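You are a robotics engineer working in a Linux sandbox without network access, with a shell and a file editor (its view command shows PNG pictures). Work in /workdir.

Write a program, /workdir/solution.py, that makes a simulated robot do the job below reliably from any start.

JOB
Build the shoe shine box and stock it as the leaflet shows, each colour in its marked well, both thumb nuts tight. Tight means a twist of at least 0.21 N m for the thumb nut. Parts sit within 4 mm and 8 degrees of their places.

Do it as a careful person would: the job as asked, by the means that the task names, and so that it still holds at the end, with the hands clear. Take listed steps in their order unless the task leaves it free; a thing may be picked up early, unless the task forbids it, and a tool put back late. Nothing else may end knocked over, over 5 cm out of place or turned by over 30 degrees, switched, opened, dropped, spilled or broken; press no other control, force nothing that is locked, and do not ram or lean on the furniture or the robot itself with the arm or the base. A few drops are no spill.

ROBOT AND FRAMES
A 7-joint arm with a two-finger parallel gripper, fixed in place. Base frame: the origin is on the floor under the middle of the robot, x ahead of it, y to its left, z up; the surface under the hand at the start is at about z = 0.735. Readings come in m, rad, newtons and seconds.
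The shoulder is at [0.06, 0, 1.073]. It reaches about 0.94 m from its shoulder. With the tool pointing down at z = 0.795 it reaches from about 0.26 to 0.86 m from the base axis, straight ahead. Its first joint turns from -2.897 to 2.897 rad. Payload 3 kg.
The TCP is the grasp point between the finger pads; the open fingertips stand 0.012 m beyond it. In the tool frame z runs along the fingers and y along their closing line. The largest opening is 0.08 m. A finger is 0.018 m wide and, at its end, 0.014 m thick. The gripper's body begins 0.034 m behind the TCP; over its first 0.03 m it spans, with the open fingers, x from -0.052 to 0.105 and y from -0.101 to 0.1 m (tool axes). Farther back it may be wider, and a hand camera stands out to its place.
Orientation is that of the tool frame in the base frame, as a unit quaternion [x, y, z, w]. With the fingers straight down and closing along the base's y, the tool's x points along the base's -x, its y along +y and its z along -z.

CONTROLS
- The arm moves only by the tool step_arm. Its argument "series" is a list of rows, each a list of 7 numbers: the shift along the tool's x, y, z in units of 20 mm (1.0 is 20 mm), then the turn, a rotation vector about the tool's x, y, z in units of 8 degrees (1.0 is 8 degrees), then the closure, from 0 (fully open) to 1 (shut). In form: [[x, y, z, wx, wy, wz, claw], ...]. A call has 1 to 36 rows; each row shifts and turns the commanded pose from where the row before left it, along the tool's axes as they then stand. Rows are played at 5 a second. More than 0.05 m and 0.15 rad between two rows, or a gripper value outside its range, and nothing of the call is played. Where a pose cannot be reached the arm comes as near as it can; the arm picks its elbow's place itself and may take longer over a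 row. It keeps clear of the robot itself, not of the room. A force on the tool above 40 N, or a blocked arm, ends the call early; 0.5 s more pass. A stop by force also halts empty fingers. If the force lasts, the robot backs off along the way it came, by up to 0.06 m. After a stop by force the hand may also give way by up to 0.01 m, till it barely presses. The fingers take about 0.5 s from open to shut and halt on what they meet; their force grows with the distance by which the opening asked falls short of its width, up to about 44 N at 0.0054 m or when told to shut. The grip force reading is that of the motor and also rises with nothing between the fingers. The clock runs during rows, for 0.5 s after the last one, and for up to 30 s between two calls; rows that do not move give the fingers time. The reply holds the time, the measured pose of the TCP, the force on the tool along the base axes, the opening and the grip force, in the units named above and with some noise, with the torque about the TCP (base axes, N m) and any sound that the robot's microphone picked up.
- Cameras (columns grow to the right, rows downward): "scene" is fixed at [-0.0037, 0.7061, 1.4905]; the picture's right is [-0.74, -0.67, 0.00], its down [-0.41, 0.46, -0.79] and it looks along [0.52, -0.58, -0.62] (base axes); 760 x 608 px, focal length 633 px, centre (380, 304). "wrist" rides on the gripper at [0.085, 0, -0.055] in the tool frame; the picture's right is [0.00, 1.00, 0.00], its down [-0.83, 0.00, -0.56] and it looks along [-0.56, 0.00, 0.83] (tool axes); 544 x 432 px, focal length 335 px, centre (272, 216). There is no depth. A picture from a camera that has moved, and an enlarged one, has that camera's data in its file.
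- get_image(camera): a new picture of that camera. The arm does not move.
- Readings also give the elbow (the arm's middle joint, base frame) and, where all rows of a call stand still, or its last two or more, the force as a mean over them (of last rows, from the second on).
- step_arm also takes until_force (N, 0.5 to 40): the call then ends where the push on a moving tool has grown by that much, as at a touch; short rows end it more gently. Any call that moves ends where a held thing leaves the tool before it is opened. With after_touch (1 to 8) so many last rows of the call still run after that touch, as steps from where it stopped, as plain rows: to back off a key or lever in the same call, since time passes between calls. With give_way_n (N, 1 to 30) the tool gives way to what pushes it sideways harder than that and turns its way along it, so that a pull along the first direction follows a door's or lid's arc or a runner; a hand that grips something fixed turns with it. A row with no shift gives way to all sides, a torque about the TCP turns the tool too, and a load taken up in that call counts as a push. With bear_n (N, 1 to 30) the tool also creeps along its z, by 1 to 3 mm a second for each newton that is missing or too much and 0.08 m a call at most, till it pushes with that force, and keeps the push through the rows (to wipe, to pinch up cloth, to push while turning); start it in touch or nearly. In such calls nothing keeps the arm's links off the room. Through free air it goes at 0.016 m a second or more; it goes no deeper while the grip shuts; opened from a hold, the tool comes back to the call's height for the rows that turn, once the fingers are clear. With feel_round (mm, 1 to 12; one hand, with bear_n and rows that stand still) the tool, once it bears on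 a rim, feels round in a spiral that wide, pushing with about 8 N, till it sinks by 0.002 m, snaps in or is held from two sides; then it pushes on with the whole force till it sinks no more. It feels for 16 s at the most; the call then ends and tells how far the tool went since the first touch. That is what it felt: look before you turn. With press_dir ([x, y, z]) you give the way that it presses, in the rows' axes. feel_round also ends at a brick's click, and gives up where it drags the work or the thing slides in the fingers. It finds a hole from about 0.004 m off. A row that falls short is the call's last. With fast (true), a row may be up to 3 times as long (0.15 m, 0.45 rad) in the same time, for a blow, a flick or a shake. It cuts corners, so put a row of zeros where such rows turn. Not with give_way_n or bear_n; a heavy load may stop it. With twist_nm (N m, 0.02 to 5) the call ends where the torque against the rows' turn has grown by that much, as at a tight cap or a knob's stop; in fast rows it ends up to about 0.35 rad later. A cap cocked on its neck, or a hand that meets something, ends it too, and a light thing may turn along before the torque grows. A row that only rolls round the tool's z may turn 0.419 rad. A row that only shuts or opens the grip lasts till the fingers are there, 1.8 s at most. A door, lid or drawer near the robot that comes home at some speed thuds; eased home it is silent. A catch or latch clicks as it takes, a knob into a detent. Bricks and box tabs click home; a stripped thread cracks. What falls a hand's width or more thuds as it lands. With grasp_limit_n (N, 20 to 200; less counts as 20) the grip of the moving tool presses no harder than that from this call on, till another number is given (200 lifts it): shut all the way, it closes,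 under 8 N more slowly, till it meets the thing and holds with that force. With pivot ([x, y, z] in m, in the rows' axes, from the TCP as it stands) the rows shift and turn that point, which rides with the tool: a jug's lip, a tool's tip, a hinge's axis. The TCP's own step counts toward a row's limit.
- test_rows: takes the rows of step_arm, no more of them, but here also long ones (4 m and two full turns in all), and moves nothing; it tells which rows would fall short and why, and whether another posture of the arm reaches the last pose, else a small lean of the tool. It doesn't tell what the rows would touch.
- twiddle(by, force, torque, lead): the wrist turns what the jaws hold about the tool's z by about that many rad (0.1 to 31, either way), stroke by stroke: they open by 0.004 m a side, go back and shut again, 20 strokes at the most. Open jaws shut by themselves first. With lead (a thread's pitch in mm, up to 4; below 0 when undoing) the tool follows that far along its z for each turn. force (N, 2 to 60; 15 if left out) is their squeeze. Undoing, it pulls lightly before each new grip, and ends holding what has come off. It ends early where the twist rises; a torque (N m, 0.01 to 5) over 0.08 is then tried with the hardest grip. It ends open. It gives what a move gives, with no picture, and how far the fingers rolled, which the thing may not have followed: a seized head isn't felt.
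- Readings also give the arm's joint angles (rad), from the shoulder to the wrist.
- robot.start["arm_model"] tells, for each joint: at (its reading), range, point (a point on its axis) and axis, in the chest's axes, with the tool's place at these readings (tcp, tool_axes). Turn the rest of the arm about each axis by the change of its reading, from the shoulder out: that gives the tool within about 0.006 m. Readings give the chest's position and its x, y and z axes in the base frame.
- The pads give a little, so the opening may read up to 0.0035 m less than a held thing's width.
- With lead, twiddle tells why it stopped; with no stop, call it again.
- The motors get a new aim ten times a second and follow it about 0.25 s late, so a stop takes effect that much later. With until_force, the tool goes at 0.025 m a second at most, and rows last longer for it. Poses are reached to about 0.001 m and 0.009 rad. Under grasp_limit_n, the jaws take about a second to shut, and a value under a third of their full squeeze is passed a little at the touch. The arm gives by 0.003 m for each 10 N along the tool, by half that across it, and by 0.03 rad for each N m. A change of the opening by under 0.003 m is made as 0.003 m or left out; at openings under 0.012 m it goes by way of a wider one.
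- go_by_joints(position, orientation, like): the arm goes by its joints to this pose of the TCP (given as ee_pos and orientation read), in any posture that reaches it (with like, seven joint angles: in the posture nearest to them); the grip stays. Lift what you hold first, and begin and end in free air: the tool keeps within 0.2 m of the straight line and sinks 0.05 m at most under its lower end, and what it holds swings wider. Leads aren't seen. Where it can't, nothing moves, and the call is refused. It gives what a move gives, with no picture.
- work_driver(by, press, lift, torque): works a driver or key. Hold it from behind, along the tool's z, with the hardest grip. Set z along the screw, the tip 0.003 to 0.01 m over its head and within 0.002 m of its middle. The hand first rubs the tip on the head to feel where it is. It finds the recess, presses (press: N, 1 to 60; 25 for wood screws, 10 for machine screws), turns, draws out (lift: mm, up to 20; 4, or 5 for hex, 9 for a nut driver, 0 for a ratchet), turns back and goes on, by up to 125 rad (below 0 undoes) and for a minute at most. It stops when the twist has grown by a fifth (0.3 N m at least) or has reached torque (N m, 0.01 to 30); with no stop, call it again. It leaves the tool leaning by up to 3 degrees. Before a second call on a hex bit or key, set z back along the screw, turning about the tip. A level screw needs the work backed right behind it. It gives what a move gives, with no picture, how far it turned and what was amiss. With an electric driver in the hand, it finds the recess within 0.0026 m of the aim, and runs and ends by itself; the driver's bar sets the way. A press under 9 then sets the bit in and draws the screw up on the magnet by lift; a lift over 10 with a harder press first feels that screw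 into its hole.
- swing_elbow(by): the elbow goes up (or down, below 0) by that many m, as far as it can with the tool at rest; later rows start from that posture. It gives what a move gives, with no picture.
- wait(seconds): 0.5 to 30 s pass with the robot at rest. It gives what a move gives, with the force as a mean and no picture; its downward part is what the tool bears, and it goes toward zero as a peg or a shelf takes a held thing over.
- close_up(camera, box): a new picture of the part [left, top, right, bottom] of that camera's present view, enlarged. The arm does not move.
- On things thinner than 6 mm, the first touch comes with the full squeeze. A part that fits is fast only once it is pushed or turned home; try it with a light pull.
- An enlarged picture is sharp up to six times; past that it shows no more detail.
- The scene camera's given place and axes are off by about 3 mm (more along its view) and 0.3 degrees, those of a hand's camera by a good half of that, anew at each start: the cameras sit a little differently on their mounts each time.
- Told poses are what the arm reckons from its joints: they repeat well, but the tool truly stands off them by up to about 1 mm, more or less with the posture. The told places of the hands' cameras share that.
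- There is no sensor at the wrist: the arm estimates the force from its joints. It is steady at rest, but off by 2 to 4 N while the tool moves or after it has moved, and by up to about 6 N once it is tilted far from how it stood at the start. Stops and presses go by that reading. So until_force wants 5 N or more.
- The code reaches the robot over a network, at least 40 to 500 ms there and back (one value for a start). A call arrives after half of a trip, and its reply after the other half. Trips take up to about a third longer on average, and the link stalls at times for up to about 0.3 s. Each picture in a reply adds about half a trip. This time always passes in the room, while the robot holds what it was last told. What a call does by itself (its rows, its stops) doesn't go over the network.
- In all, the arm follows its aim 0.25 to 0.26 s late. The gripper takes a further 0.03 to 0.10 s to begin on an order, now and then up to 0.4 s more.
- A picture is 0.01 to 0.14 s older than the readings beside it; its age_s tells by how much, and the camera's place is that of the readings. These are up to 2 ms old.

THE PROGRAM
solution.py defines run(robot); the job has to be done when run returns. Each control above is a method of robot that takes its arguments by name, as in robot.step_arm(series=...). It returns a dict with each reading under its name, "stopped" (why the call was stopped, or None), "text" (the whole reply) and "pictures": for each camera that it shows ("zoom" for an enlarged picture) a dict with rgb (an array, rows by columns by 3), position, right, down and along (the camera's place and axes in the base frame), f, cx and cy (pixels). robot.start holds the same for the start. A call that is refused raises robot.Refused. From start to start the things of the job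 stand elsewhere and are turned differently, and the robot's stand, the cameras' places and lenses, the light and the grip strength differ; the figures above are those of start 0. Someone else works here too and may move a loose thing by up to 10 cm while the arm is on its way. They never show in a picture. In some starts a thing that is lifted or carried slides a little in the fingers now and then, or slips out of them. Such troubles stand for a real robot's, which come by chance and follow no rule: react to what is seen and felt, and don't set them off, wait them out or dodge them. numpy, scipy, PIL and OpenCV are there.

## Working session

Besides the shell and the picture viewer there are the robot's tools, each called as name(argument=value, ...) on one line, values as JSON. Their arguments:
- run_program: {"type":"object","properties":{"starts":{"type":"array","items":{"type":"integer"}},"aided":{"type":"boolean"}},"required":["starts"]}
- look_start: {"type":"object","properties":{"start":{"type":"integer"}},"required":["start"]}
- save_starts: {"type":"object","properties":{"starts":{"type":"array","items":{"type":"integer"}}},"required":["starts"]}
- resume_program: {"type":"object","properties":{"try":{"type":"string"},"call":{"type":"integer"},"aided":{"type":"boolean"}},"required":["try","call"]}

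Start 0 reads:
time_s: 0.0
ee_pos: [0.3803, -0.1093, 1.0374]
orientation: [0.0, 1.0, 0.0, 0.0]
ft_force: [0.0, 0.0, 0.0]
moment: [0.0, 0.0, 0.0]
finger_gap: 0.08
grip_force: 0.0
joint angles: [-0.305, -0.63, -0.023, 2.756, -0.016, 1.014, -0.316]
elbow: [-0.0539, 0.0341, 1.377]
chest position: [-0.0, -0.0001, 1.073]
chest axes: [[1.0, 0.0, 0.0], [0.0, 1.0, 0.0], [0.0, 0.0, 1.0]]
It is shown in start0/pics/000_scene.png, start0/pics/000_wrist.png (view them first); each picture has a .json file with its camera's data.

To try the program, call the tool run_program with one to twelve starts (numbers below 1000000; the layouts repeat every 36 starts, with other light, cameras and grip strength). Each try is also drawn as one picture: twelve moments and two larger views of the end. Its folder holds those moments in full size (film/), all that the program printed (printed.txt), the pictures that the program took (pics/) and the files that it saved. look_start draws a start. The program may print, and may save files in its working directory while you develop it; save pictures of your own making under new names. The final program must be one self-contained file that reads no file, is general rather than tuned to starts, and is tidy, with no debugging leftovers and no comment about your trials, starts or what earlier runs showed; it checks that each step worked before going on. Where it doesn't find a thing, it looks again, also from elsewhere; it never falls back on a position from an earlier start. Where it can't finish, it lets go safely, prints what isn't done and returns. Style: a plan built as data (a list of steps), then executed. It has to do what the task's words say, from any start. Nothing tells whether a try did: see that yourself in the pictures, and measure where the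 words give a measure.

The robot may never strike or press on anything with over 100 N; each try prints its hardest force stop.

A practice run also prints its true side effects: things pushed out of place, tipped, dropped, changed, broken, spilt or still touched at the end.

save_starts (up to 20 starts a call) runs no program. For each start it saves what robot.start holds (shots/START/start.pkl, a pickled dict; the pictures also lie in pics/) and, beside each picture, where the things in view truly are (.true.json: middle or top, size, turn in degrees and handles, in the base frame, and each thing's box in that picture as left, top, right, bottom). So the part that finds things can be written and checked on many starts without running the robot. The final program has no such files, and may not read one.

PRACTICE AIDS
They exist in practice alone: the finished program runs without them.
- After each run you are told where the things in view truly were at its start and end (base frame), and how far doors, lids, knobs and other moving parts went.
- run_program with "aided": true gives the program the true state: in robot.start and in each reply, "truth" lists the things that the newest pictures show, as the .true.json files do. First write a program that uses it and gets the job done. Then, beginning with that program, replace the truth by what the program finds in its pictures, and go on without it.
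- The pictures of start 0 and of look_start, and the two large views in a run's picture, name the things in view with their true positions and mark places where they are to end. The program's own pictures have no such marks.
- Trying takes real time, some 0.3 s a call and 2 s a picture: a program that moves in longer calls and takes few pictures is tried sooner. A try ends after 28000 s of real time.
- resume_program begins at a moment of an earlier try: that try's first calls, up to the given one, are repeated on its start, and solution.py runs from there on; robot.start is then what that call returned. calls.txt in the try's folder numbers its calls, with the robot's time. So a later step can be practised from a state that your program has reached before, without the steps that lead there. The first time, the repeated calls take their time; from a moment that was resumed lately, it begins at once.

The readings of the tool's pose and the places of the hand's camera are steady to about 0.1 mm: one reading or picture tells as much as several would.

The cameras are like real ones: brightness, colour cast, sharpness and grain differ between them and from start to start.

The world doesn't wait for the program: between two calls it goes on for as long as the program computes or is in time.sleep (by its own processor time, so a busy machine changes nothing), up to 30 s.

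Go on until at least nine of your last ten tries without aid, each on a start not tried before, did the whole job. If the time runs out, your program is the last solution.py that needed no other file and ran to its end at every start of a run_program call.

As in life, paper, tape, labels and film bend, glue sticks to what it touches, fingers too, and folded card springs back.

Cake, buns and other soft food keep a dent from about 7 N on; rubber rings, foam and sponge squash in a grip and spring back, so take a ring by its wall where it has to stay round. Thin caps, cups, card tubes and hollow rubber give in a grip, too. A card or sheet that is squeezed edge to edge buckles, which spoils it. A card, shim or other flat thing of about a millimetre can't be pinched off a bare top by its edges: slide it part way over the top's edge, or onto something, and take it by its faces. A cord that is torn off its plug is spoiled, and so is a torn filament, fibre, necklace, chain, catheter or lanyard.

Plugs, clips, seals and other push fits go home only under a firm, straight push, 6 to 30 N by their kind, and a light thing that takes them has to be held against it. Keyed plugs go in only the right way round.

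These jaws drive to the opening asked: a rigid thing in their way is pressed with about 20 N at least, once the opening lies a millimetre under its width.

```bash
cd /workdir; ls -laR . | head -50; cat start0/pics/*.json; nproc; free -g; python3 -V
```

```text
.:
total 16
drwxr-xr-x  4 agent agent 4096 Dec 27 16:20 .
drwxr-xr-x 22 root  root  4096 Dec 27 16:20 ..
drwxr-xr-x  2 agent agent 4096 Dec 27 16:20 pics
drwxr-xr-x  3 agent agent 4096 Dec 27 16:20 start0

./pics:
total 8
drwxr-xr-x 2 agent agent 4096 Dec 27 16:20 .
drwxr-xr-x 4 agent agent 4096 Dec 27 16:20 ..

./start0:
total 12
drwxr-xr-x 3 agent agent 4096 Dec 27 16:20 .
drwxr-xr-x 4 agent agent 4096 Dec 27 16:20 ..
drwxr-xr-x 2 agent agent 4096 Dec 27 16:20 pics

./start0/pics:
total 1048
drwxr-xr-x 2 agent agent   4096 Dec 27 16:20 .
drwxr-xr-x 3 agent agent   4096 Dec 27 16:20 ..
-rw-r--r-- 1 agent agent    200 Jan  1  1970 000_scene.json
-rw-r--r-- 1 agent agent 732116 Jan  1  1970 000_scene.png
-rw-r--r-- 1 agent agent    196 Jan  1  1970 000_wrist.json
-rw-r--r-- 1 agent agent 320319 Jan  1  1970 000_wrist.png
{"position": [-0.0037, 0.7061, 1.4905], "right": [-0.7448, -0.6673, 0.0], "down": [-0.4132, 0.4612, -0.7852], "along": [0.5239, -0.5848, -0.6193], "f": 633.4, "cx": 380.0, "cy": 304.0, "age_s": 0.097}{"position": [0.2947, -0.1094, 1.0926], "right": [0.0016, 1.0, 0.001], "down": [0.8269, -0.0019, 0.5623], "along": [0.5623, -0.0001, -0.8269], "f": 335.3, "cx": 272.0, "cy": 216.0, "age_s": 0.028}2
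               total        used        free      shared  buff/cache   available
Mem:               3           0           3           0           0           3
Swap:              0           0           0
Python 3.13.15
```

View /workdir/start0/pics/000_scene.png

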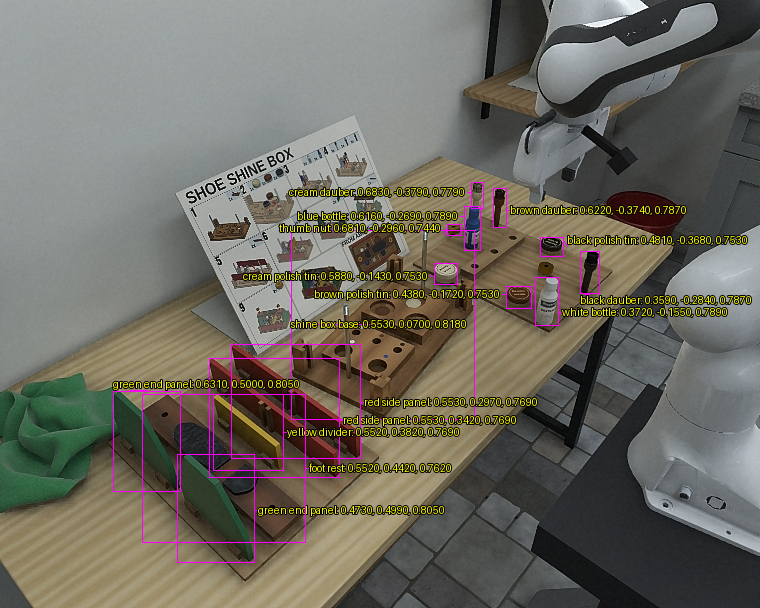

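View /workdir/start0/pics/000_wrist.png

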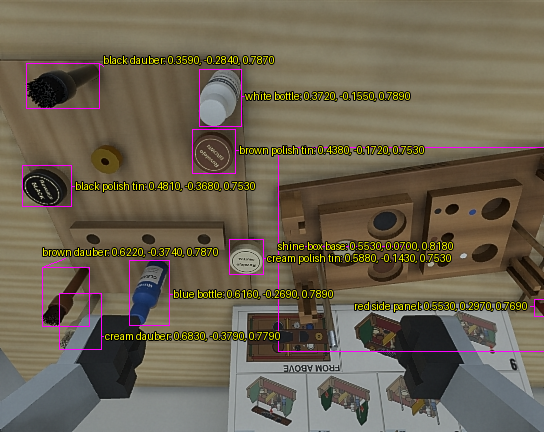

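save_starts(starts=[0,1,2,3,4,5,6,7,8,9,10,11,12,13,14,15,16,17,18,19])

```text
shots/0: start.pkl, pics/000_scene.true.json, pics/000_wrist.true.json
shots/1: start.pkl, pics/000_scene.true.json, pics/000_wrist.true.json
shots/2: start.pkl, pics/000_scene.true.json, pics/000_wrist.true.json
shots/3: start.pkl, pics/000_scene.true.json, pics/000_wrist.true.json
shots/4: start.pkl, pics/000_scene.true.json, pics/000_wrist.true.json
shots/5: start.pkl, pics/000_scene.true.json, pics/000_wrist.true.json
shots/6: start.pkl, pics/000_scene.true.json, pics/000_wrist.true.json
shots/7: start.pkl, pics/000_scene.true.json, pics/000_wrist.true.json
shots/8: start.pkl, pics/000_scene.true.json, pics/000_wrist.true.json
shots/9: start.pkl, pics/000_scene.true.json, pics/000_wrist.true.json
shots/10: start.pkl, pics/000_scene.true.json, pics/000_wrist.true.json
shots/11: start.pkl, pics/000_scene.true.json, pics/000_wrist.true.json
shots/12: start.pkl, pics/000_scene.true.json, pics/000_wrist.true.json
shots/13: start.pkl, pics/000_scene.true.json, pics/000_wrist.true.json
shots/14: start.pkl, pics/000_scene.true.json, pics/000_wrist.true.json
shots/15: start.pkl, pics/000_scene.true.json, pics/000_wrist.true.json
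shots/16: start.pkl, pics/000_scene.true.json, pics/000_wrist.true.json
shots/17: start.pkl, pics/000_scene.true.json, pics/000_wrist.true.json
shots/18: start.pkl, pics/000_scene.true.json, pics/000_wrist.true.json
shots/19: start.pkl, pics/000_scene.true.json, pics/000_wrist.true.json
```

save_starts(starts=[20,21,22,23,24,25,26,27,28,29,30,31,32,33,34,35])

```text
shots/20: start.pkl, pics/000_scene.true.json, pics/000_wrist.true.json
shots/21: start.pkl, pics/000_scene.true.json, pics/000_wrist.true.json
shots/22: start.pkl, pics/000_scene.true.json, pics/000_wrist.true.json
shots/23: start.pkl, pics/000_scene.true.json, pics/000_wrist.true.json
shots/24: start.pkl, pics/000_scene.true.json, pics/000_wrist.true.json
shots/25: start.pkl, pics/000_scene.true.json, pics/000_wrist.true.json
shots/26: start.pkl, pics/000_scene.true.json, pics/000_wrist.true.json
shots/27: start.pkl, pics/000_scene.true.json, pics/000_wrist.true.json
shots/28: start.pkl, pics/000_scene.true.json, pics/000_wrist.true.json
shots/29: start.pkl, pics/000_scene.true.json, pics/000_wrist.true.json
shots/30: start.pkl, pics/000_scene.true.json, pics/000_wrist.true.json
shots/31: start.pkl, pics/000_scene.true.json, pics/000_wrist.true.json
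shots/32: start.pkl, pics/000_scene.true.json, pics/000_wrist.true.json
shots/33: start.pkl, pics/000_scene.true.json, pics/000_wrist.true.json
shots/34: start.pkl, pics/000_scene.true.json, pics/000_wrist.true.json
shots/35: start.pkl, pics/000_scene.true.json, pics/000_wrist.true.json
```

```bash
cd /workdir; ls -R shots/0; cat shots/0/pics/000_scene.true.json; echo; cat shots/0/pics/000_wrist.true.json; echo; python3 -c "
import pickle
s=pickle.load(open('shots/0/start.pkl','rb'))
for k,v in s.items():
    if k=='pictures':
        for c,p in v.items(): print(c,{a:(b if a!='rgb' else b.shape) for a,b in p.items()})
    else: print(k,v)
"; pip list 2>/dev/null
```

```text
shots/0:
pics
start.pkl

shots/0/pics:
000_scene.json
000_scene.png
000_scene.true.json
000_wrist.json
000_wrist.png
000_wrist.true.json
{"time_s": 0.0, "things": [{"name": "shine box base", "centre": [0.553, 0.07, 0.818], "size": [0.32, 0.18, 0.167], "yaw": -81.0, "tilt": 0, "foot_top_z": [0.735, 0.902], "box": [291, 230, 474, 419]}, {"name": "green end panel", "centre": [0.473, 0.499, 0.805], "size": [0.137, 0.008, 0.125], "yaw": 0.0, "tilt": 0, "foot_top_z": [0.743, 0.868], "box": [177, 454, 254, 562]}, {"name": "red side panel", "centre": [0.553, 0.342, 0.769], "size": [0.278, 0.014, 0.052], "yaw": 0.0, "tilt": 0, "foot_top_z": [0.743, 0.795], "box": [209, 358, 339, 477]}, {"name": "green end panel", "centre": [0.631, 0.5, 0.805], "size": [0.137, 0.008, 0.125], "yaw": 0.0, "tilt": 0, "foot_top_z": [0.743, 0.868], "box": [113, 391, 180, 491]}, {"name": "red side panel", "centre": [0.553, 0.297, 0.769], "size": [0.278, 0.014, 0.052], "yaw": 0.0, "tilt": 0, "foot_top_z": [0.743, 0.795], "box": [231, 344, 360, 458]}, {"name": "yellow divider", "centre": [0.552, 0.382, 0.769], "size": [0.14, 0.008, 0.052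], "yaw": 0.0, "tilt": 0, "foot_top_z": [0.743, 0.795], "box": [213, 394, 283, 470]}, {"name": "foot rest", "centre": [0.552, 0.442, 0.762], "size": [0.31, 0.054, 0.019], "yaw": 0.0, "tilt": 0, "foot_top_z": [0.753, 0.772], "box": [142, 394, 305, 542]}, {"name": "black polish tin", "centre": [0.481, -0.368, 0.753], "size": [0.044, 0.044, 0.021], "yaw": 7.0, "tilt": 0, "foot_top_z": [0.743, 0.764], "box": [540, 237, 563, 256]}, {"name": "black dauber", "centre": [0.359, -0.284, 0.787], "size": [0.024, 0.024, 0.088], "yaw": 125.0, "tilt": 0, "foot_top_z": [0.743, 0.831], "box": [580, 251, 599, 293]}, {"name": "brown polish tin", "centre": [0.438, -0.172, 0.753], "size": [0.044, 0.044, 0.021], "yaw": -136.0, "tilt": 0, "foot_top_z": [0.743, 0.764], "box": [506, 286, 531, 308]}, {"name": "brown dauber", "centre": [0.622, -0.374, 0.787], "size": [0.024, 0.024, 0.088], "yaw": -113.0, "tilt": 0, "foot_top_z": [0.743, 0.831], "box": [493, 188, 506, 227]}, {"name": "cream polish tin", "centre": [0.588, -0.143, 0.753], "size": [0.044, 0.044, 0.021], "yaw": -94.0, "tilt": 0, "foot_top_z": [0.743, 0.764], "box": [434, 263, 457, 284]}, {"name": "cream dauber", "centre": [0.683, -0.379, 0.779], "size": [0.024, 0.024, 0.088], "yaw": 68.0, "tilt": 0, "foot_top_z": [0.735, 0.823], "box": [471, 182, 483, 208]}, {"name": "blue bottle", "centre": [0.616, -0.269, 0.789], "size": [0.03, 0.03, 0.092], "yaw": -69.0, "tilt": 0, "foot_top_z": [0.743, 0.835], "box": [464, 206, 480, 250]}, {"name": "white bottle", "centre": [0.372, -0.155, 0.789], "size": [0.03, 0.03, 0.092], "yaw": -127.0, "tilt": 0, "foot_top_z": [0.743, 0.835], "box": [535, 277, 558, 325]}, {"name": "thumb nut", "centre": [0.681, -0.296, 0.744], "size": [0.03, 0.03, 0.016], "yaw": 151.0, "tilt": 9, "foot_top_z": [0.733, 0.755],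 "box": [447, 224, 461, 235]}]}
{"time_s": 0.0, "things": [{"name": "shine box base", "centre": [0.553, 0.07, 0.818], "size": [0.32, 0.18, 0.167], "yaw": -81.0, "tilt": 0, "foot_top_z": [0.735, 0.902], "box": [278, 147, 544, 351]}, {"name": "green end panel", "centre": [0.473, 0.499, 0.805], "size": [0.137, 0.008, 0.125], "yaw": 0.0, "tilt": 0, "foot_top_z": [0.743, 0.868]}, {"name": "red side panel", "centre": [0.553, 0.342, 0.769], "size": [0.278, 0.014, 0.052], "yaw": 0.0, "tilt": 0, "foot_top_z": [0.743, 0.795]}, {"name": "green end panel", "centre": [0.631, 0.5, 0.805], "size": [0.137, 0.008, 0.125], "yaw": 0.0, "tilt": 0, "foot_top_z": [0.743, 0.868]}, {"name": "red side panel", "centre": [0.553, 0.297, 0.769], "size": [0.278, 0.014, 0.052], "yaw": 0.0, "tilt": 0, "foot_top_z": [0.743, 0.795], "box": [534, 299, 544, 316]}, {"name": "yellow divider", "centre": [0.552, 0.382, 0.769], "size": [0.14, 0.008, 0.052], "yaw": 0.0, "tilt": 0, "foot_top_z": [0.743, 0.795]}, {"name": "foot rest", "centre": [0.552, 0.442, 0.762], "size": [0.31, 0.054, 0.019], "yaw": 0.0, "tilt": 0, "foot_top_z": [0.753, 0.772]}, {"name": "black polish tin", "centre": [0.481, -0.368, 0.753], "size": [0.044, 0.044, 0.021], "yaw": 7.0, "tilt": 0, "foot_top_z": [0.743, 0.764], "box": [22, 165, 71, 206]}, {"name": "black dauber", "centre": [0.359, -0.284, 0.787], "size": [0.024, 0.024, 0.088], "yaw": 125.0, "tilt": 0, "foot_top_z": [0.743, 0.831], "box": [26, 63, 99, 108]}, {"name": "brown polish tin", "centre": [0.438, -0.172, 0.753], "size": [0.044, 0.044, 0.021], "yaw": -136.0, "tilt": 0, "foot_top_z": [0.743, 0.764], "box": [192, 129, 235, 173]}, {"name": "brown dauber", "centre": [0.622, -0.374, 0.787], "size": [0.024, 0.024, 0.088], "yaw": -113.0, "tilt": 0, "foot_top_z": [0.743, 0.831], "box":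 [42, 267, 89, 326]}, {"name": "cream polish tin", "centre": [0.588, -0.143, 0.753], "size": [0.044, 0.044, 0.021], "yaw": -94.0, "tilt": 0, "foot_top_z": [0.743, 0.764], "box": [229, 239, 263, 274]}, {"name": "cream dauber", "centre": [0.683, -0.379, 0.779], "size": [0.024, 0.024, 0.088], "yaw": 68.0, "tilt": 0, "foot_top_z": [0.735, 0.823], "box": [59, 293, 101, 349]}, {"name": "blue bottle", "centre": [0.616, -0.269, 0.789], "size": [0.03, 0.03, 0.092], "yaw": -69.0, "tilt": 0, "foot_top_z": [0.743, 0.835], "box": [129, 260, 169, 325]}, {"name": "white bottle", "centre": [0.372, -0.155, 0.789], "size": [0.03, 0.03, 0.092], "yaw": -127.0, "tilt": 0, "foot_top_z": [0.743, 0.835], "box": [199, 69, 241, 126]}, {"name": "thumb nut", "centre": [0.681, -0.296, 0.744], "size": [0.03, 0.03, 0.016], "yaw": 151.0, "tilt": 9, "foot_top_z": [0.733, 0.755]}]}
stopped None
text time_s: 0.0
ee_pos: [0.3803, -0.1093, 1.0374]
orientation: [0.0, 1.0, 0.0, 0.0]
ft_force: [0.0, 0.0, 0.0]
moment: [0.0, 0.0, 0.0]
finger_gap: 0.08
grip_force: 0.0
joint angles: [-0.305, -0.63, -0.023, 2.756, -0.016, 1.014, -0.316]
elbow: [-0.0539, 0.0341, 1.377]
chest position: [-0.0, -0.0001, 1.073]
chest axes: [[1.0, 0.0, 0.0], [0.0, 1.0, 0.0], [0.0, 0.0, 1.0]]
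time_s 0.0
ee_pos [0.3803, -0.1093, 1.0374]
orientation [0.0, 1.0, 0.0, 0.0]
ft_force [0.0, 0.0, 0.0]
moment [0.0, 0.0, 0.0]
finger_gap 0.08
grip_force 0.0
joint angles [-0.305, -0.63, -0.023, 2.756, -0.016, 1.014, -0.316]
elbow [-0.0539, 0.0341, 1.377]
chest position [-0.0, -0.0001, 1.073]
chest axes [[1.0, 0.0, 0.0], [0.0, 1.0, 0.0], [0.0, 0.0, 1.0]]
scene {'position': array([-0.0037,  0.7061,  1.4905]), 'right': array([-0.7448, -0.6673,  0.    ]), 'down': array([-0.4132,  0.4612, -0.7852]), 'along': array([ 0.5239, -0.5848, -0.6193]), 'f': 633.4, 'cx': 380.0, 'cy': 304.0, 'age_s': 0.097, 'rgb': (608, 760, 3)}
wrist {'position': array([ 0.2947, -0.1094,  1.0926]), 'right': array([0.0016, 1.    , 0.001 ]), 'down': array([ 0.8269, -0.0019,  0.5623]), 'along': array([ 5.623e-01, -1.000e-04, -8.269e-01]), 'f': 335.3, 'cx': 272.0, 'cy': 216.0, 'age_s': 0.028, 'rgb': (432, 544, 3)}
arm_model {'at': [-0.30543, -0.62937, -0.02339, 2.75605, -0.01606, 1.01439, -0.31608], 'range': [[-2.86234, 2.86234], [-1.72788, 1.72788], [-2.86234, 2.86234], [0.10472, 3.03687], [-2.86234, 2.86234], [-0.57596, 3.12414], [-3.64774, 2.07694]], 'point': [[0.06, 0.0, 0.0], [0.06, 0.0, 0.0], [-0.1174, 0.0559, 0.2554], [-0.0544, 0.0341, 0.304], [0.2966, -0.082, 0.1714], [0.2966, -0.082, 0.1714], [0.3803, -0.1094, 0.0644]], 'axis': [[0.0, 0.0, 1.0], [0.3008, 0.9537, 0.0], [-0.5614, 0.1771, 0.8084], [0.3187, 0.9478, 0.0138], [0.8074, -0.2638, -0.5278], [0.3107, 0.9505, 0.0001], [0.0005, 0.0, -1.0]], 'slides': [False, False, False, False, False, False, False], 'tcp': [0.3804, -0.1094, -0.0356], 'tool_axes': [[-1.0, -0.0002, -0.0005], [-0.0002, 1.0, 0.0], [0.0005, 0.0, -1.0]]}
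```

View /workdir/shots/0/pics/000_scene.png

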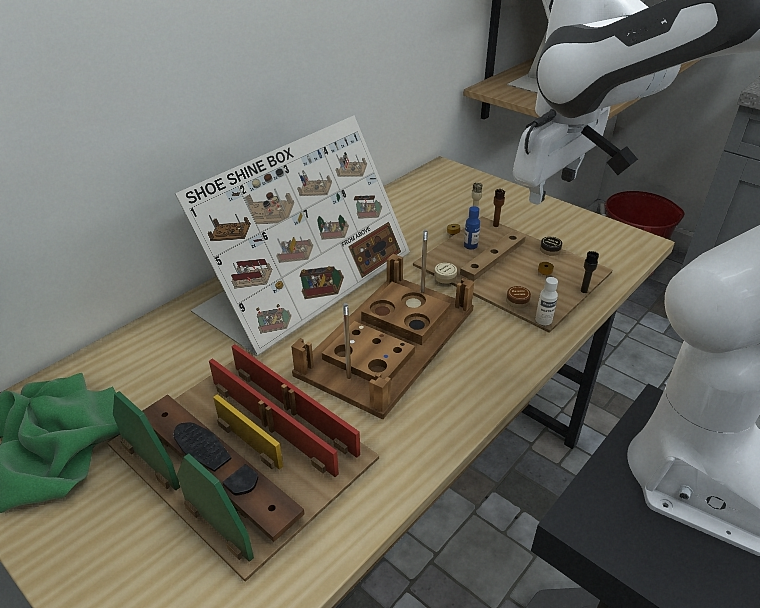

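```bash
cd /workdir; cat > solution.py <<'EOF'
def run(robot):
    for box in ([170,110,420,360],[175,170,275,270],[235,145,335,245],[290,115,390,215],[200,225,300,325],[260,200,360,300],[320,170,420,270],[225,270,325,370],[280,240,380,340],[330,210,420,300],
                [280,220,480,420],[280,300,400,420],[360,230,480,350],[100,330,390,590],[190,330,380,490],[100,380,310,570],[400,170,620,340]):
        r = robot.close_up(camera="scene", box=box)
        print(r.keys(), r['text'])
        p = r['pictures']['zoom']
        print({k:(v if k!='rgb' else v.shape) for k,v in p.items()})
EOF
python3 - <<'EOF'
from PIL import Image
ims=[Image.open(f'/workdir/shots/{i}/pics/000_scene.png') for i in range(36)]
for k in range(4):
    M=Image.new('RGB',(760*3,608*3))
    for j in range(9):
        M.paste(ims[k*9+j],((j%3)*760,(j//3)*608))
    M.save(f'/tmp/m{k}.jpg',quality=90)
EOF
```

```text
(no output)
```

run_program(starts=[0])

```text
start 0: the program ran to its end; ended at 5 s after 17 calls; force stops 0; side effects: none; picture: runs/003_start0/film.png
truly, at the start (base frame, m): shine box base middle [0.553, 0.07, 0.818], turned -81.0 degrees; green end panel middle [0.473, 0.499, 0.805], turned 0.0 degrees; red side panel middle [0.553, 0.342, 0.769], turned 0.0 degrees; green end panel middle [0.631, 0.5, 0.805], turned 0.0 degrees; red side panel middle [0.553, 0.297, 0.769], turned 0.0 degrees; yellow divider middle [0.552, 0.382, 0.769], turned 0.0 degrees; foot rest middle [0.552, 0.442, 0.762], turned 0.0 degrees; black polish tin middle [0.481, -0.368, 0.753], turned 7.0 degrees; black dauber middle [0.359, -0.284, 0.787], turned 125.0 degrees; brown polish tin middle [0.438, -0.172, 0.753], turned -136.0 degrees; brown dauber middle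 [0.622, -0.374, 0.787], turned -113.0 degrees; cream polish tin middle [0.588, -0.143, 0.753], turned -94.0 degrees; cream dauber middle [0.683, -0.379, 0.779], turned 68.0 degrees; blue bottle middle [0.616, -0.269, 0.789], turned -69.0 degrees; white bottle middle [0.372, -0.155, 0.789], turned -127.0 degrees; thumb nut middle [0.681, -0.296, 0.744], turned 151.0 degrees
truly, at the end (base frame, m): shine box base middle [0.553, 0.07, 0.818], turned -81.0 degrees; green end panel middle [0.473, 0.499, 0.805], turned 0.0 degrees; red side panel middle [0.553, 0.342, 0.769], turned 0.0 degrees; green end panel middle [0.631, 0.5, 0.805], turned 0.0 degrees; red side panel middle [0.553, 0.297, 0.769], turned 0.0 degrees; yellow divider middle [0.552, 0.382, 0.769], turned 0.0 degrees; foot rest middle [0.552, 0.442, 0.762], turned 0.0 degrees; black polish tin middle [0.481, -0.368, 0.753], turned 7.0 degrees; black dauber middle [0.359, -0.284, 0.787], turned 125.0 degrees; brown polish tin middle [0.438, -0.172, 0.753], turned -136.0 degrees; brown dauber middle [0.622, -0.374, 0.787], turned -113.0 degrees; cream polish tin middle [0.588, -0.143, 0.753], turned -94.0 degrees; cream dauber middle [0.683, -0.379, 0.779], turned 68.0 degrees; blue bottle middle [0.616, -0.269, 0.789], turned -69.0 degrees; white bottle middle [0.372, -0.155, 0.789], turned -127.0 degrees; thumb nut middle [0.681, -0.296, 0.744], turned 151.0 degrees
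rray([ 0.5239, -0.5848, -0.6193]), 'f': 1925.6, 'cx': 380.0, 'cy': 255.4, 'age_s': 0.084, 'rgb': (608, 760, 3)}
dict_keys(['stopped', 'text', '5.07 times; it has an f, cx and cy of its own', 'pictures']) 5.07 times; it has an f, cx and cy of its own
{'position': array([-0.0037,  0.7061,  1.4905]), 'right': array([-0.7448, -0.6673,  0.    ]), 'down': array([-0.4132,  0.4612, -0.7852]), 'along': array([ 0.5239, -0.5848, -0.6193]), 'f': 3209.3, 'cx': 582.7, 'cy': 20.3, 'age_s': 0.098, 'rgb': (608, 760, 3)}
dict_keys(['stopped', 'text', '5.07 times; it has an f, cx and cy of its own', 'pictures']) 5.07 times; it has an f, cx and cy of its own
{'position': array([-0.0037,  0.7061,  1.4905]), 'right': array([-0.7448, -0.6673,  0.    ]), 'down': array([-0.4132,  0.4612, -0.7852]), 'along': array([ 0.5239, -0.5848, -0.6193]), 'f': 3209.3, 'cx': 177.3, 'cy': 374.9, 'age_s': 0.101, 'rgb': (608, 760, 3)}
dict_keys(['stopped', 'text', '2.34 times; it has an f, cx and cy of its own', 'pictures']) 2.34 times; it has an f, cx and cy of its own
{'position': array([-0.0037,  0.7061,  1.4905]), 'right': array([-0.7448, -0.6673,  0.    ]), 'down': array([-0.4132,  0.4612, -0.7852]), 'along': array([ 0.5239, -0.5848, -0.6193]), 'f': 1481.2, 'cx': 695.7, 'cy': -60.8, 'age_s': 0.105, 'rgb': (608, 760, 3)}
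dict_keys(['stopped', 'text', '3.80 times; it has an f, cx and cy of its own', 'pictures']) 3.80 times; it has an f, cx and cy of its own
{'position': array([-0.0037,  0.7061,  1.4905]), 'right': array([-0.7448, -0.6673,  0.    ]), 'down': array([-0.4132,  0.4612, -0.7852]), 'along': array([ 0.5239, -0.5848, -0.6193]), 'f': 2407.0, 'cx': 741.0, 'cy': -98.8, 'age_s': 0.119, 'rgb': (608, 760, 3)}
dict_keys(['stopped', 'text', '3.20 times; it has an f, cx and cy of its own', 'pictures']) 3.20 times; it has an f, cx and cy of its own
{'position': array([-0.0037,  0.7061,  1.4905]), 'right': array([-0.7448, -0.6673,  0.    ]), 'down': array([-0.4132,  0.4612, -0.7852]), 'along': array([ 0.5239, -0.5848, -0.6193]), 'f': 2026.9, 'cx': 940.0, 'cy': -243.2, 'age_s': 0.066, 'rgb': (608, 760, 3)}
dict_keys(['stopped', 'text', '3.45 times; it has an f, cx and cy of its own', 'pictures']) 3.45 times; it has an f, cx and cy of its own
{'position': array([-0.0037,  0.7061,  1.4905]), 'right': array([-0.7448, -0.6673,  0.    ]), 'down': array([-0.4132,  0.4612, -0.7852]), 'along': array([ 0.5239, -0.5848, -0.6193]), 'f': 2188.1, 'cx': -69.1, 'cy': 473.3, 'age_s': 0.126, 'rgb': (608, 760, 3)}
```

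```bash
cd /workdir; ls -R runs/003_start0; cat runs/003_start0/calls.txt
```

```text
runs/003_start0:
calls.txt
film
film.png
pics
printed.txt
solution.py

runs/003_start0/film:
00_0s.png
01_0s.png
02_0s.png
03_0s.png
04_0s.png
05_0s.png
06_5s.png
07_5s.png
08_5s.png
09_5s.png
10_5s.png
11_5s.png

runs/003_start0/pics:
000_scene.json
000_scene.png
000_wrist.json
000_wrist.png
001_zoom.json
001_zoom.png
002_zoom.json
002_zoom.png
003_zoom.json
003_zoom.png
004_zoom.json
004_zoom.png
005_zoom.json
005_zoom.png
006_zoom.json
006_zoom.png
007_zoom.json
007_zoom.png
008_zoom.json
008_zoom.png
009_zoom.json
009_zoom.png
010_zoom.json
010_zoom.png
011_zoom.json
011_zoom.png
012_zoom.json
012_zoom.png
013_zoom.json
013_zoom.png
014_zoom.json
014_zoom.png
015_zoom.json
015_zoom.png
016_zoom.json
016_zoom.png
017_zoom.json
017_zoom.png
1 0.1 s close_up
2 0.4 s close_up
3 0.7 s close_up
4 0.9 s close_up
5 1.2 s close_up
6 1.5 s close_up
7 1.8 s close_up
8 2.0 s close_up
9 2.3 s close_up
10 2.6 s close_up
11 2.9 s close_up
12 3.1 s close_up
13 3.4 s close_up
14 3.7 s close_up
15 4.0 s close_up
16 4.2 s close_up
17 4.5 s close_up
```

View /tmp/m0.jpg

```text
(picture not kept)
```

View /tmp/m1.jpg

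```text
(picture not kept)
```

```bash
cd /workdir; python3 - <<'EOF'
import json,pickle
for i in range(36):
    s=pickle.load(open(f'shots/{i}/start.pkl','rb'))
    T={}
    t=json.load(open(f'shots/{i}/pics/000_scene.true.json'))['things']
    t2=json.load(open(f'shots/{i}/pics/000_wrist.true.json'))['things']
    b=[x for x in t if x['name']=='shine box base']
    f=[x for x in t if x['name']=='foot rest']
    print(i,len(t),len(t2),'ee',s['ee_pos'],'base',b and (b[0]['centre'],b[0]['yaw']),'rest',f and (f[0]['centre'],f[0]['yaw']), [(x['name'],x['tilt']) for x in t if x['tilt']>0])
EOF
```

```text
0 16 16 ee [0.3803, -0.1093, 1.0374] base ([0.553, 0.07, 0.818], -81.0) rest ([0.552, 0.442, 0.762], 0.0) [('thumb nut', 9)]
1 16 16 ee [0.4106, 0.058, 1.0444] base ([0.366, 0.459, 0.818], -40.0) rest ([0.146, 0.758, 0.762], 43.0) [('cream polish tin', 13), ('cream dauber', 85), ('white bottle', 90)]
2 16 16 ee [0.5593, 0.0175, 1.0091] base ([0.507, 0.344, 0.818], -45.0) rest ([0.231, 0.64, 0.762], 48.0) [('black polish tin', 19)]
3 16 16 ee [0.3546, 0.3444, 1.0375] base ([0.509, 0.385, 0.818], -42.0) rest ([0.251, 0.644, 0.762], 43.0) []
4 16 16 ee [0.2274, 0.4882, 1.0805] base ([0.501, 0.527, 0.818], -49.0) rest ([0.212, 0.754, 0.762], 47.0) [('white bottle', 90)]
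5 16 16 ee [0.1564, 0.417, 1.0622] base ([0.391, 0.341, 0.818], -53.0) rest ([0.127, 0.594, 0.762], 45.0) []
6 16 16 ee [0.5049, 0.1962, 1.0485] base ([0.422, 0.37, 0.818], -43.0) rest ([0.143, 0.618, 0.762], 47.0) [('white bottle', 90)]
7 16 16 ee [0.3746, 0.3713, 1.0526] base ([0.492, 0.359, 0.818], -32.0) rest ([0.228, 0.635, 0.762], 41.0) [('black polish tin', 19)]
8 16 16 ee [0.4818, 0.1037, 1.0241] base ([0.365, 0.465, 0.818], -45.0) rest ([0.128, 0.727, 0.762], 44.0) [('black polish tin', 16), ('thumb nut', 9)]
9 16 16 ee [0.4631, 0.0842, 1.0489] base ([0.448, 0.391, 0.818], -54.0) rest ([0.21, 0.682, 0.762], 41.0) []
10 16 16 ee [0.4559, 0.1048, 1.0686] base ([0.45, 0.392, 0.818], -42.0) rest ([0.156, 0.63, 0.762], 44.0) [('black polish tin', 23), ('brown polish tin', 15), ('thumb nut', 9)]
11 16 16 ee [0.4643, 0.1405, 1.0199] base ([0.579, 0.075, 0.818], -84.0) rest ([0.533, 0.436, 0.762], 0.0) [('black polish tin', 17), ('brown dauber', 92)]
12 16 16 ee [0.1738, 0.4027, 0.9889] base ([0.405, 0.427, 0.818], -46.0) rest ([0.142, 0.694, 0.762], 43.0) [('blue bottle', 70)]
13 16 16 ee [0.161, 0.3913, 0.9982] base ([0.527, 0.388, 0.818], -46.0) rest ([0.214, 0.622, 0.762], 47.0) [('red side panel', 90), ('black polish tin', 17), ('brown polish tin', 15), ('brown dauber', 87)]
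14 16 16 ee [0.4831, -0.0456, 0.986] base ([0.485, 0.307, 0.818], -46.0) rest ([0.226, 0.564, 0.762], 41.0) [('black polish tin', 22), ('blue bottle', 74)]
15 16 16 ee [0.1465, 0.4296, 1.0737] base ([0.403, 0.346, 0.818], -45.0) rest ([0.135, 0.591, 0.762], 48.0) [('red side panel', 21), ('white bottle', 90)]
16 16 16 ee [0.4198, 0.3464, 1.0738] base ([0.413, 0.423, 0.818], -56.0) rest ([0.167, 0.715, 0.762], 46.0) [('black polish tin', 16), ('cream polish tin', 20)]
17 16 16 ee [0.4316, 0.2215, 1.0596] base ([0.47, 0.252, 0.818], -50.0) rest ([0.184, 0.507, 0.762], 50.0) [('black polish tin', 14)]
18 16 16 ee [0.3998, 0.3579, 1.0129] base ([0.482, 0.482, 0.818], -38.0) rest ([0.206, 0.756, 0.762], 51.0) []
19 16 16 ee [0.3918, 0.1238, 1.0516] base ([0.507, 0.452, 0.818], -43.0) rest ([0.219, 0.685, 0.762], 45.0) [('blue bottle', 90), ('thumb nut', 8)]
20 16 16 ee [0.1548, 0.47, 1.0759] base ([0.467, 0.342, 0.818], -42.0) rest ([0.198, 0.594, 0.762], 45.0) [('black polish tin', 15), ('white bottle', 90)]
21 16 16 ee [0.4771, 0.0869, 0.9899] base ([0.498, 0.321, 0.818], -42.0) rest ([0.242, 0.574, 0.762], 43.0) [('cream polish tin', 23), ('cream dauber', 85), ('blue bottle', 86)]
22 16 16 ee [0.4294, 0.2252, 1.0097] base ([0.442, 0.387, 0.818], -49.0) rest ([0.187, 0.663, 0.762], 37.0) []
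23 16 16 ee [0.0956, 0.4194, 1.0284] base ([0.403, 0.414, 0.818], -47.0) rest ([0.161, 0.713, 0.762], 41.0) []
24 16 16 ee [0.1036, 0.3756, 1.0883] base ([0.439, 0.31, 0.818], -42.0) rest ([0.168, 0.563, 0.762], 38.0) [('black polish tin', 16), ('black dauber', 85), ('brown polish tin', 22), ('blue bottle', 90)]
25 16 16 ee [0.1582, 0.3838, 1.0301] base ([0.384, 0.421, 0.818], -41.0) rest ([0.106, 0.657, 0.762], 47.0) [('brown polish tin', 19), ('blue bottle', 90), ('white bottle', 78)]
26 16 16 ee [0.4511, 0.0816, 1.0348] base ([0.44, 0.401, 0.818], -39.0) rest ([0.149, 0.627, 0.762], 48.0) [('brown dauber', 79)]
27 16 16 ee [0.4845, 0.0235, 1.0274] base ([0.395, 0.423, 0.818], -40.0) rest ([0.167, 0.716, 0.762], 51.0) [('white bottle', 90)]
28 16 16 ee [0.357, 0.3281, 1.0912] base ([0.493, 0.365, 0.818], -58.0) rest ([0.239, 0.651, 0.762], 49.0) [('white bottle', 90)]
29 16 16 ee [0.5187, 0.2099, 0.9896] base ([0.295, 0.481, 0.818], -43.0) rest ([0.032, 0.724, 0.762], 48.0) [('white bottle', 56)]
30 16 16 ee [0.0936, 0.3799, 1.0628] base ([0.512, 0.391, 0.818], -47.0) rest ([0.233, 0.639, 0.762], 40.0) [('black polish tin', 22), ('brown polish tin', 14), ('thumb nut', 32)]
31 16 16 ee [0.3208, 0.4443, 1.0095] base ([0.379, 0.458, 0.818], -34.0) rest ([0.11, 0.72, 0.762], 42.0) [('cream polish tin', 18), ('thumb nut', 8)]
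32 16 16 ee [0.5246, 0.166, 1.0052] base ([0.394, 0.499, 0.818], -51.0) rest ([0.11, 0.724, 0.762], 46.0) []
33 16 16 ee [0.3878, -0.0332, 1.0732] base ([0.495, 0.371, 0.818], -46.0) rest ([0.233, 0.62, 0.762], 45.0) [('black dauber', 85), ('brown polish tin', 17), ('cream polish tin', 21), ('blue bottle', 83)]
34 16 16 ee [0.1223, 0.3921, 1.0579] base ([0.399, 0.407, 0.818], -35.0) rest ([0.117, 0.653, 0.762], 42.0) [('white bottle', 90)]
35 16 16 ee [0.4291, -0.0279, 1.0464] base ([0.494, 0.39, 0.818], -44.0) rest ([0.212, 0.625, 0.762], 45.0) [('brown dauber', 93)]
```

```bash
cd /workdir; cat > solution.py <<'EOF'
import numpy as np
def run(robot):
    for y in (60,115,170):
      for x in (190,250,310,370):
        r = robot.close_up(camera="scene", box=[x-10,y,x+80,y+72])
EOF

```

```text
(no output)
```

View /workdir/runs/003_start0/pics/001_zoom.png

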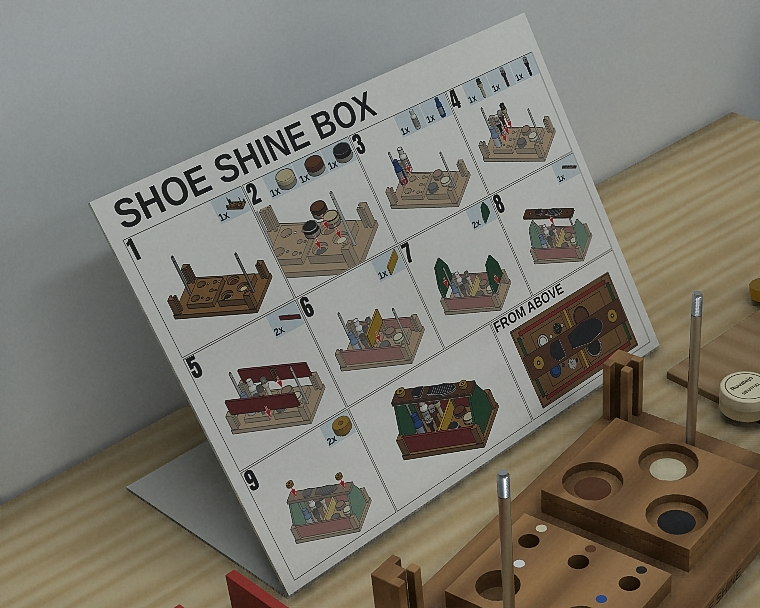

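View /workdir/runs/003_start0/pics/011_zoom.png

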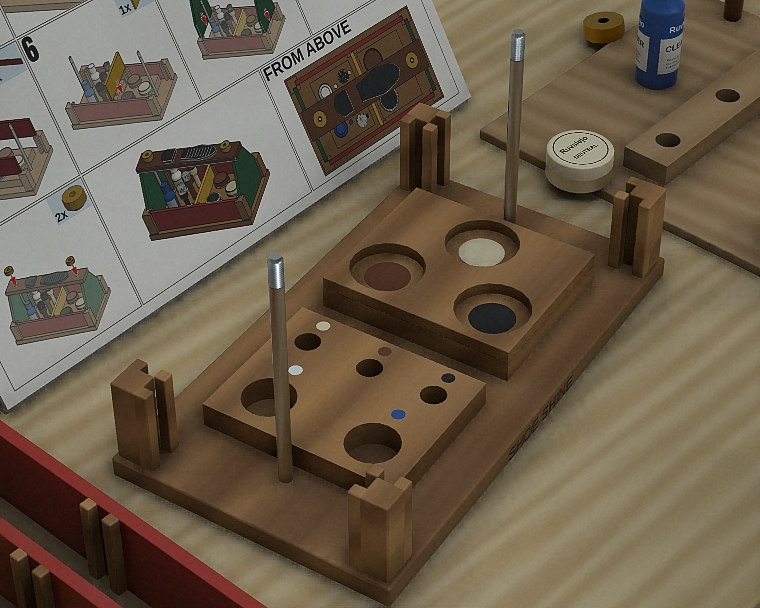

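View /workdir/runs/003_start0/pics/014_zoom.png

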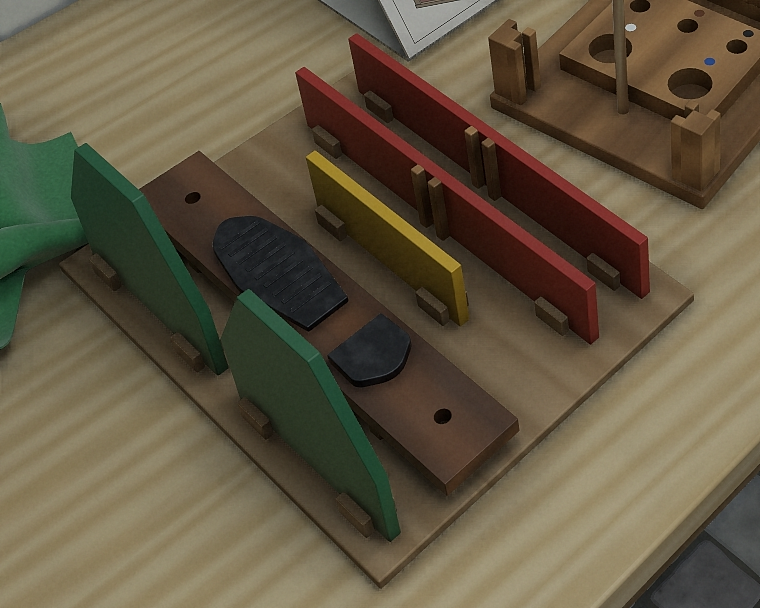

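```bash
cd /workdir; cat > solution.py <<'EOF'
import numpy as np, time
from scipy.spatial.transform import Rotation as Rot
def run(robot):
    s=robot.start
    print([k for k in s.keys()])
    print(s.get('truth'))
    r=robot.step_arm(series=[[0,0,-1,0,0,0,0]]*3)
    print(r['text']); print(r.keys()); print(r['pictures'].keys())
    def down(yaw,pitch=0):
        R=Rot.from_euler('z',yaw,degrees=True)*Rot.from_euler('y',-pitch,degrees=True)*Rot.from_quat([0,1,0,0])
        return list(R.as_quat())
    r=robot.go_by_joints(position=[0.62,0.07,1.0],orientation=down(0,25))
    print(r['text']); print(r.keys())
    r=robot.get_image(camera='wrist')
    print(r['text']); print(r.keys())
    for y in (0,108,216):
      for x in (68,204,340):
        r = robot.close_up(camera="wrist", box=[x,y,x+136,y+108])
    print(r['text'])
    r=robot.test_rows(series=[[0,0,-1,0,0,0,0]]*3)
    print(r)
    r=robot.wait(seconds=0.5)
    print(r['text'])
    print(dir(robot))
EOF

```

```text
(no output)
```

run_program(starts=[0], aided=true)

```text
start 0: the program ran to its end; ended at 7 s after 14 calls; force stops 0; side effects: none; picture: runs/004_start0/film.png
truly, at the start (base frame, m): shine box base middle [0.553, 0.07, 0.818], turned -81.0 degrees; green end panel middle [0.473, 0.499, 0.805], turned 0.0 degrees; red side panel middle [0.553, 0.342, 0.769], turned 0.0 degrees; green end panel middle [0.631, 0.5, 0.805], turned 0.0 degrees; red side panel middle [0.553, 0.297, 0.769], turned 0.0 degrees; yellow divider middle [0.552, 0.382, 0.769], turned 0.0 degrees; foot rest middle [0.552, 0.442, 0.762], turned 0.0 degrees; black polish tin middle [0.481, -0.368, 0.753], turned 7.0 degrees; black dauber middle [0.359, -0.284, 0.787], turned 125.0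 degrees; brown polish tin middle [0.438, -0.172, 0.753], turned -136.0 degrees; brown dauber middle [0.622, -0.374, 0.787], turned -113.0 degrees; cream polish tin middle [0.588, -0.143, 0.753], turned -94.0 degrees; cream dauber middle [0.683, -0.379, 0.779], turned 68.0 degrees; blue bottle middle [0.616, -0.269, 0.789], turned -69.0 degrees; white bottle middle [0.372, -0.155, 0.789], turned -127.0 degrees; thumb nut middle [0.681, -0.296, 0.744], turned 151.0 degrees
truly, at the end (base frame, m): shine box base middle [0.553, 0.07, 0.818], turned -81.0 degrees; green end panel middle [0.473, 0.499, 0.805], turned 0.0 degrees; red side panel middle [0.553, 0.342, 0.769], turned 0.0 degrees; green end panel middle [0.631, 0.5, 0.805], turned 0.0 degrees; red side panel middle [0.553, 0.297, 0.769], turned 0.0 degrees; yellow divider middle [0.552, 0.382, 0.769], turned 0.0 degrees; foot rest middle [0.552, 0.442, 0.762], turned 0.0 degrees; black polish tin middle [0.481, -0.368, 0.753], turned 7.0 degrees; black dauber middle [0.359, -0.284, 0.787], turned 125.0 degrees; brown polish tin middle [0.438, -0.172, 0.753], turned -136.0 degrees; brown dauber middle [0.622, -0.374, 0.787], turned -113.0 degrees; cream polish tin middle [0.588, -0.143, 0.753], turned -94.0 degrees; cream dauber middle [0.683, -0.379, 0.779], turned 68.0 degrees; blue bottle middle [0.616, -0.269, 0.789], turned -69.0 degrees; white bottle middle [0.372, -0.155, 0.789], turned -127.0 degrees; thumb nut middle [0.681, -0.296, 0.744], turned 151.0 degrees
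t_top_z': [0.743, 0.795]}, {'name': 'yellow divider', 'centre': [0.552, 0.382, 0.769], 'size': [0.14, 0.008, 0.052], 'yaw': 0.0, 'tilt': 0, 'foot_top_z': [0.743, 0.795]}, {'name': 'foot rest', 'centre': [0.552, 0.442, 0.762], 'size': [0.31, 0.054, 0.019], 'yaw': 0.0, 'tilt': 0, 'foot_top_z': [0.753, 0.772]}, {'name': 'black polish tin', 'centre': [0.481, -0.368, 0.753], 'size': [0.044, 0.044, 0.021], 'yaw': 7.0, 'tilt': 0, 'foot_top_z': [0.743, 0.764]}, {'name': 'black dauber', 'centre': [0.359, -0.284, 0.787], 'size': [0.024, 0.024, 0.088], 'yaw': 125.0, 'tilt': 0, 'foot_top_z': [0.743, 0.831]}, {'name': 'brown polish tin', 'centre': [0.438, -0.172, 0.753], 'size': [0.044, 0.044, 0.021], 'yaw': -136.0, 'tilt': 0, 'foot_top_z': [0.743, 0.764]}, {'name': 'brown dauber', 'centre': [0.622, -0.374, 0.787], 'size': [0.024, 0.024, 0.088], 'yaw': -113.0, 'tilt': 0, 'foot_top_z': [0.743, 0.831]}, {'name': 'cream polish tin', 'centre': [0.588, -0.143, 0.753], 'size': [0.044, 0.044, 0.021], 'yaw': -94.0, 'tilt': 0, 'foot_top_z': [0.743, 0.764]}, {'name': 'cream dauber', 'centre': [0.683, -0.379, 0.779], 'size': [0.024, 0.024, 0.088], 'yaw': 68.0, 'tilt': 0, 'foot_top_z': [0.735, 0.823]}, {'name': 'blue bottle', 'centre': [0.616, -0.269, 0.789], 'size': [0.03, 0.03, 0.092], 'yaw': -69.0, 'tilt': 0, 'foot_top_z': [0.743, 0.835]}, {'name': 'white bottle', 'centre': [0.372, -0.155, 0.789], 'size': [0.03, 0.03, 0.092], 'yaw': -127.0, 'tilt': 0, 'foot_top_z': [0.743, 0.835]}, {'name': 'thumb nut', 'centre': [0.681, -0.296, 0.744], 'size': [0.03, 0.03, 0.016], 'yaw': 151.0, 'tilt': 9, 'foot_top_z': [0.733, 0.755]}], 'pictures': {}}
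time_s: 7.3
ee_pos: [0.6202, 0.07, 1.0001]
orientation: [0.001, 0.976, 0.0, 0.217]
ft_force: [1.4, -0.6, 1.8]
mean force: [1.4, -0.6, 1.85]
moment: [0.14, 0.14, -0.03]
finger_gap: 0.08
grip_force: 0.0
joint angles: [0.044, 0.007, 0.072, 2.421, -0.182, 0.283, 0.279]
elbow: [0.1439, 0.0099, 1.388]
chest position: [-0.0, -0.0001, 1.073]
chest axes: [[1.0, 0.0, 0.0], [0.0, 1.0, 0.0], [0.0, 0.0, 1.0]]
['Refused', '__class__', '__delattr__', '__dict__', '__dir__', '__doc__', '__eq__', '__firstlineno__', '__format__', '__ge__', '__getattr__', '__getattribute__', '__getstate__', '__gt__', '__hash__', '__init__', '__init_subclass__', '__le__', '__lt__', '__module__', '__ne__', '__new__', '__reduce__', '__reduce_ex__', '__repr__', '__setattr__', '__sizeof__', '__static_attributes__', '__str__', '__subclasshook__', '__weakref__', '_answer', '_n', 'start']
```

look_start(start=13)

```text
time_s: 0.0
ee_pos: [0.161, 0.3913, 0.9982]
orientation: [0.0, 1.0, 0.0, 0.0]
ft_force: [0.0, 0.0, 0.0]
moment: [0.0, 0.0, 0.0]
finger_gap: 0.08
grip_force: 0.0
joint angles: [1.307, -0.335, 0.012, 2.632, 0.005, 0.843, 1.314]
elbow: [0.0521, -0.025, 1.3991]
chest position: [-0.0, -0.0, 1.0729]
chest axes: [[1.0, 0.0, 0.0], [0.0, 1.0, 0.0], [0.0, 0.0, 1.0]]
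pictures: runs/005_start13/pics/000_scene.png, runs/005_start13/pics/000_wrist.png
```

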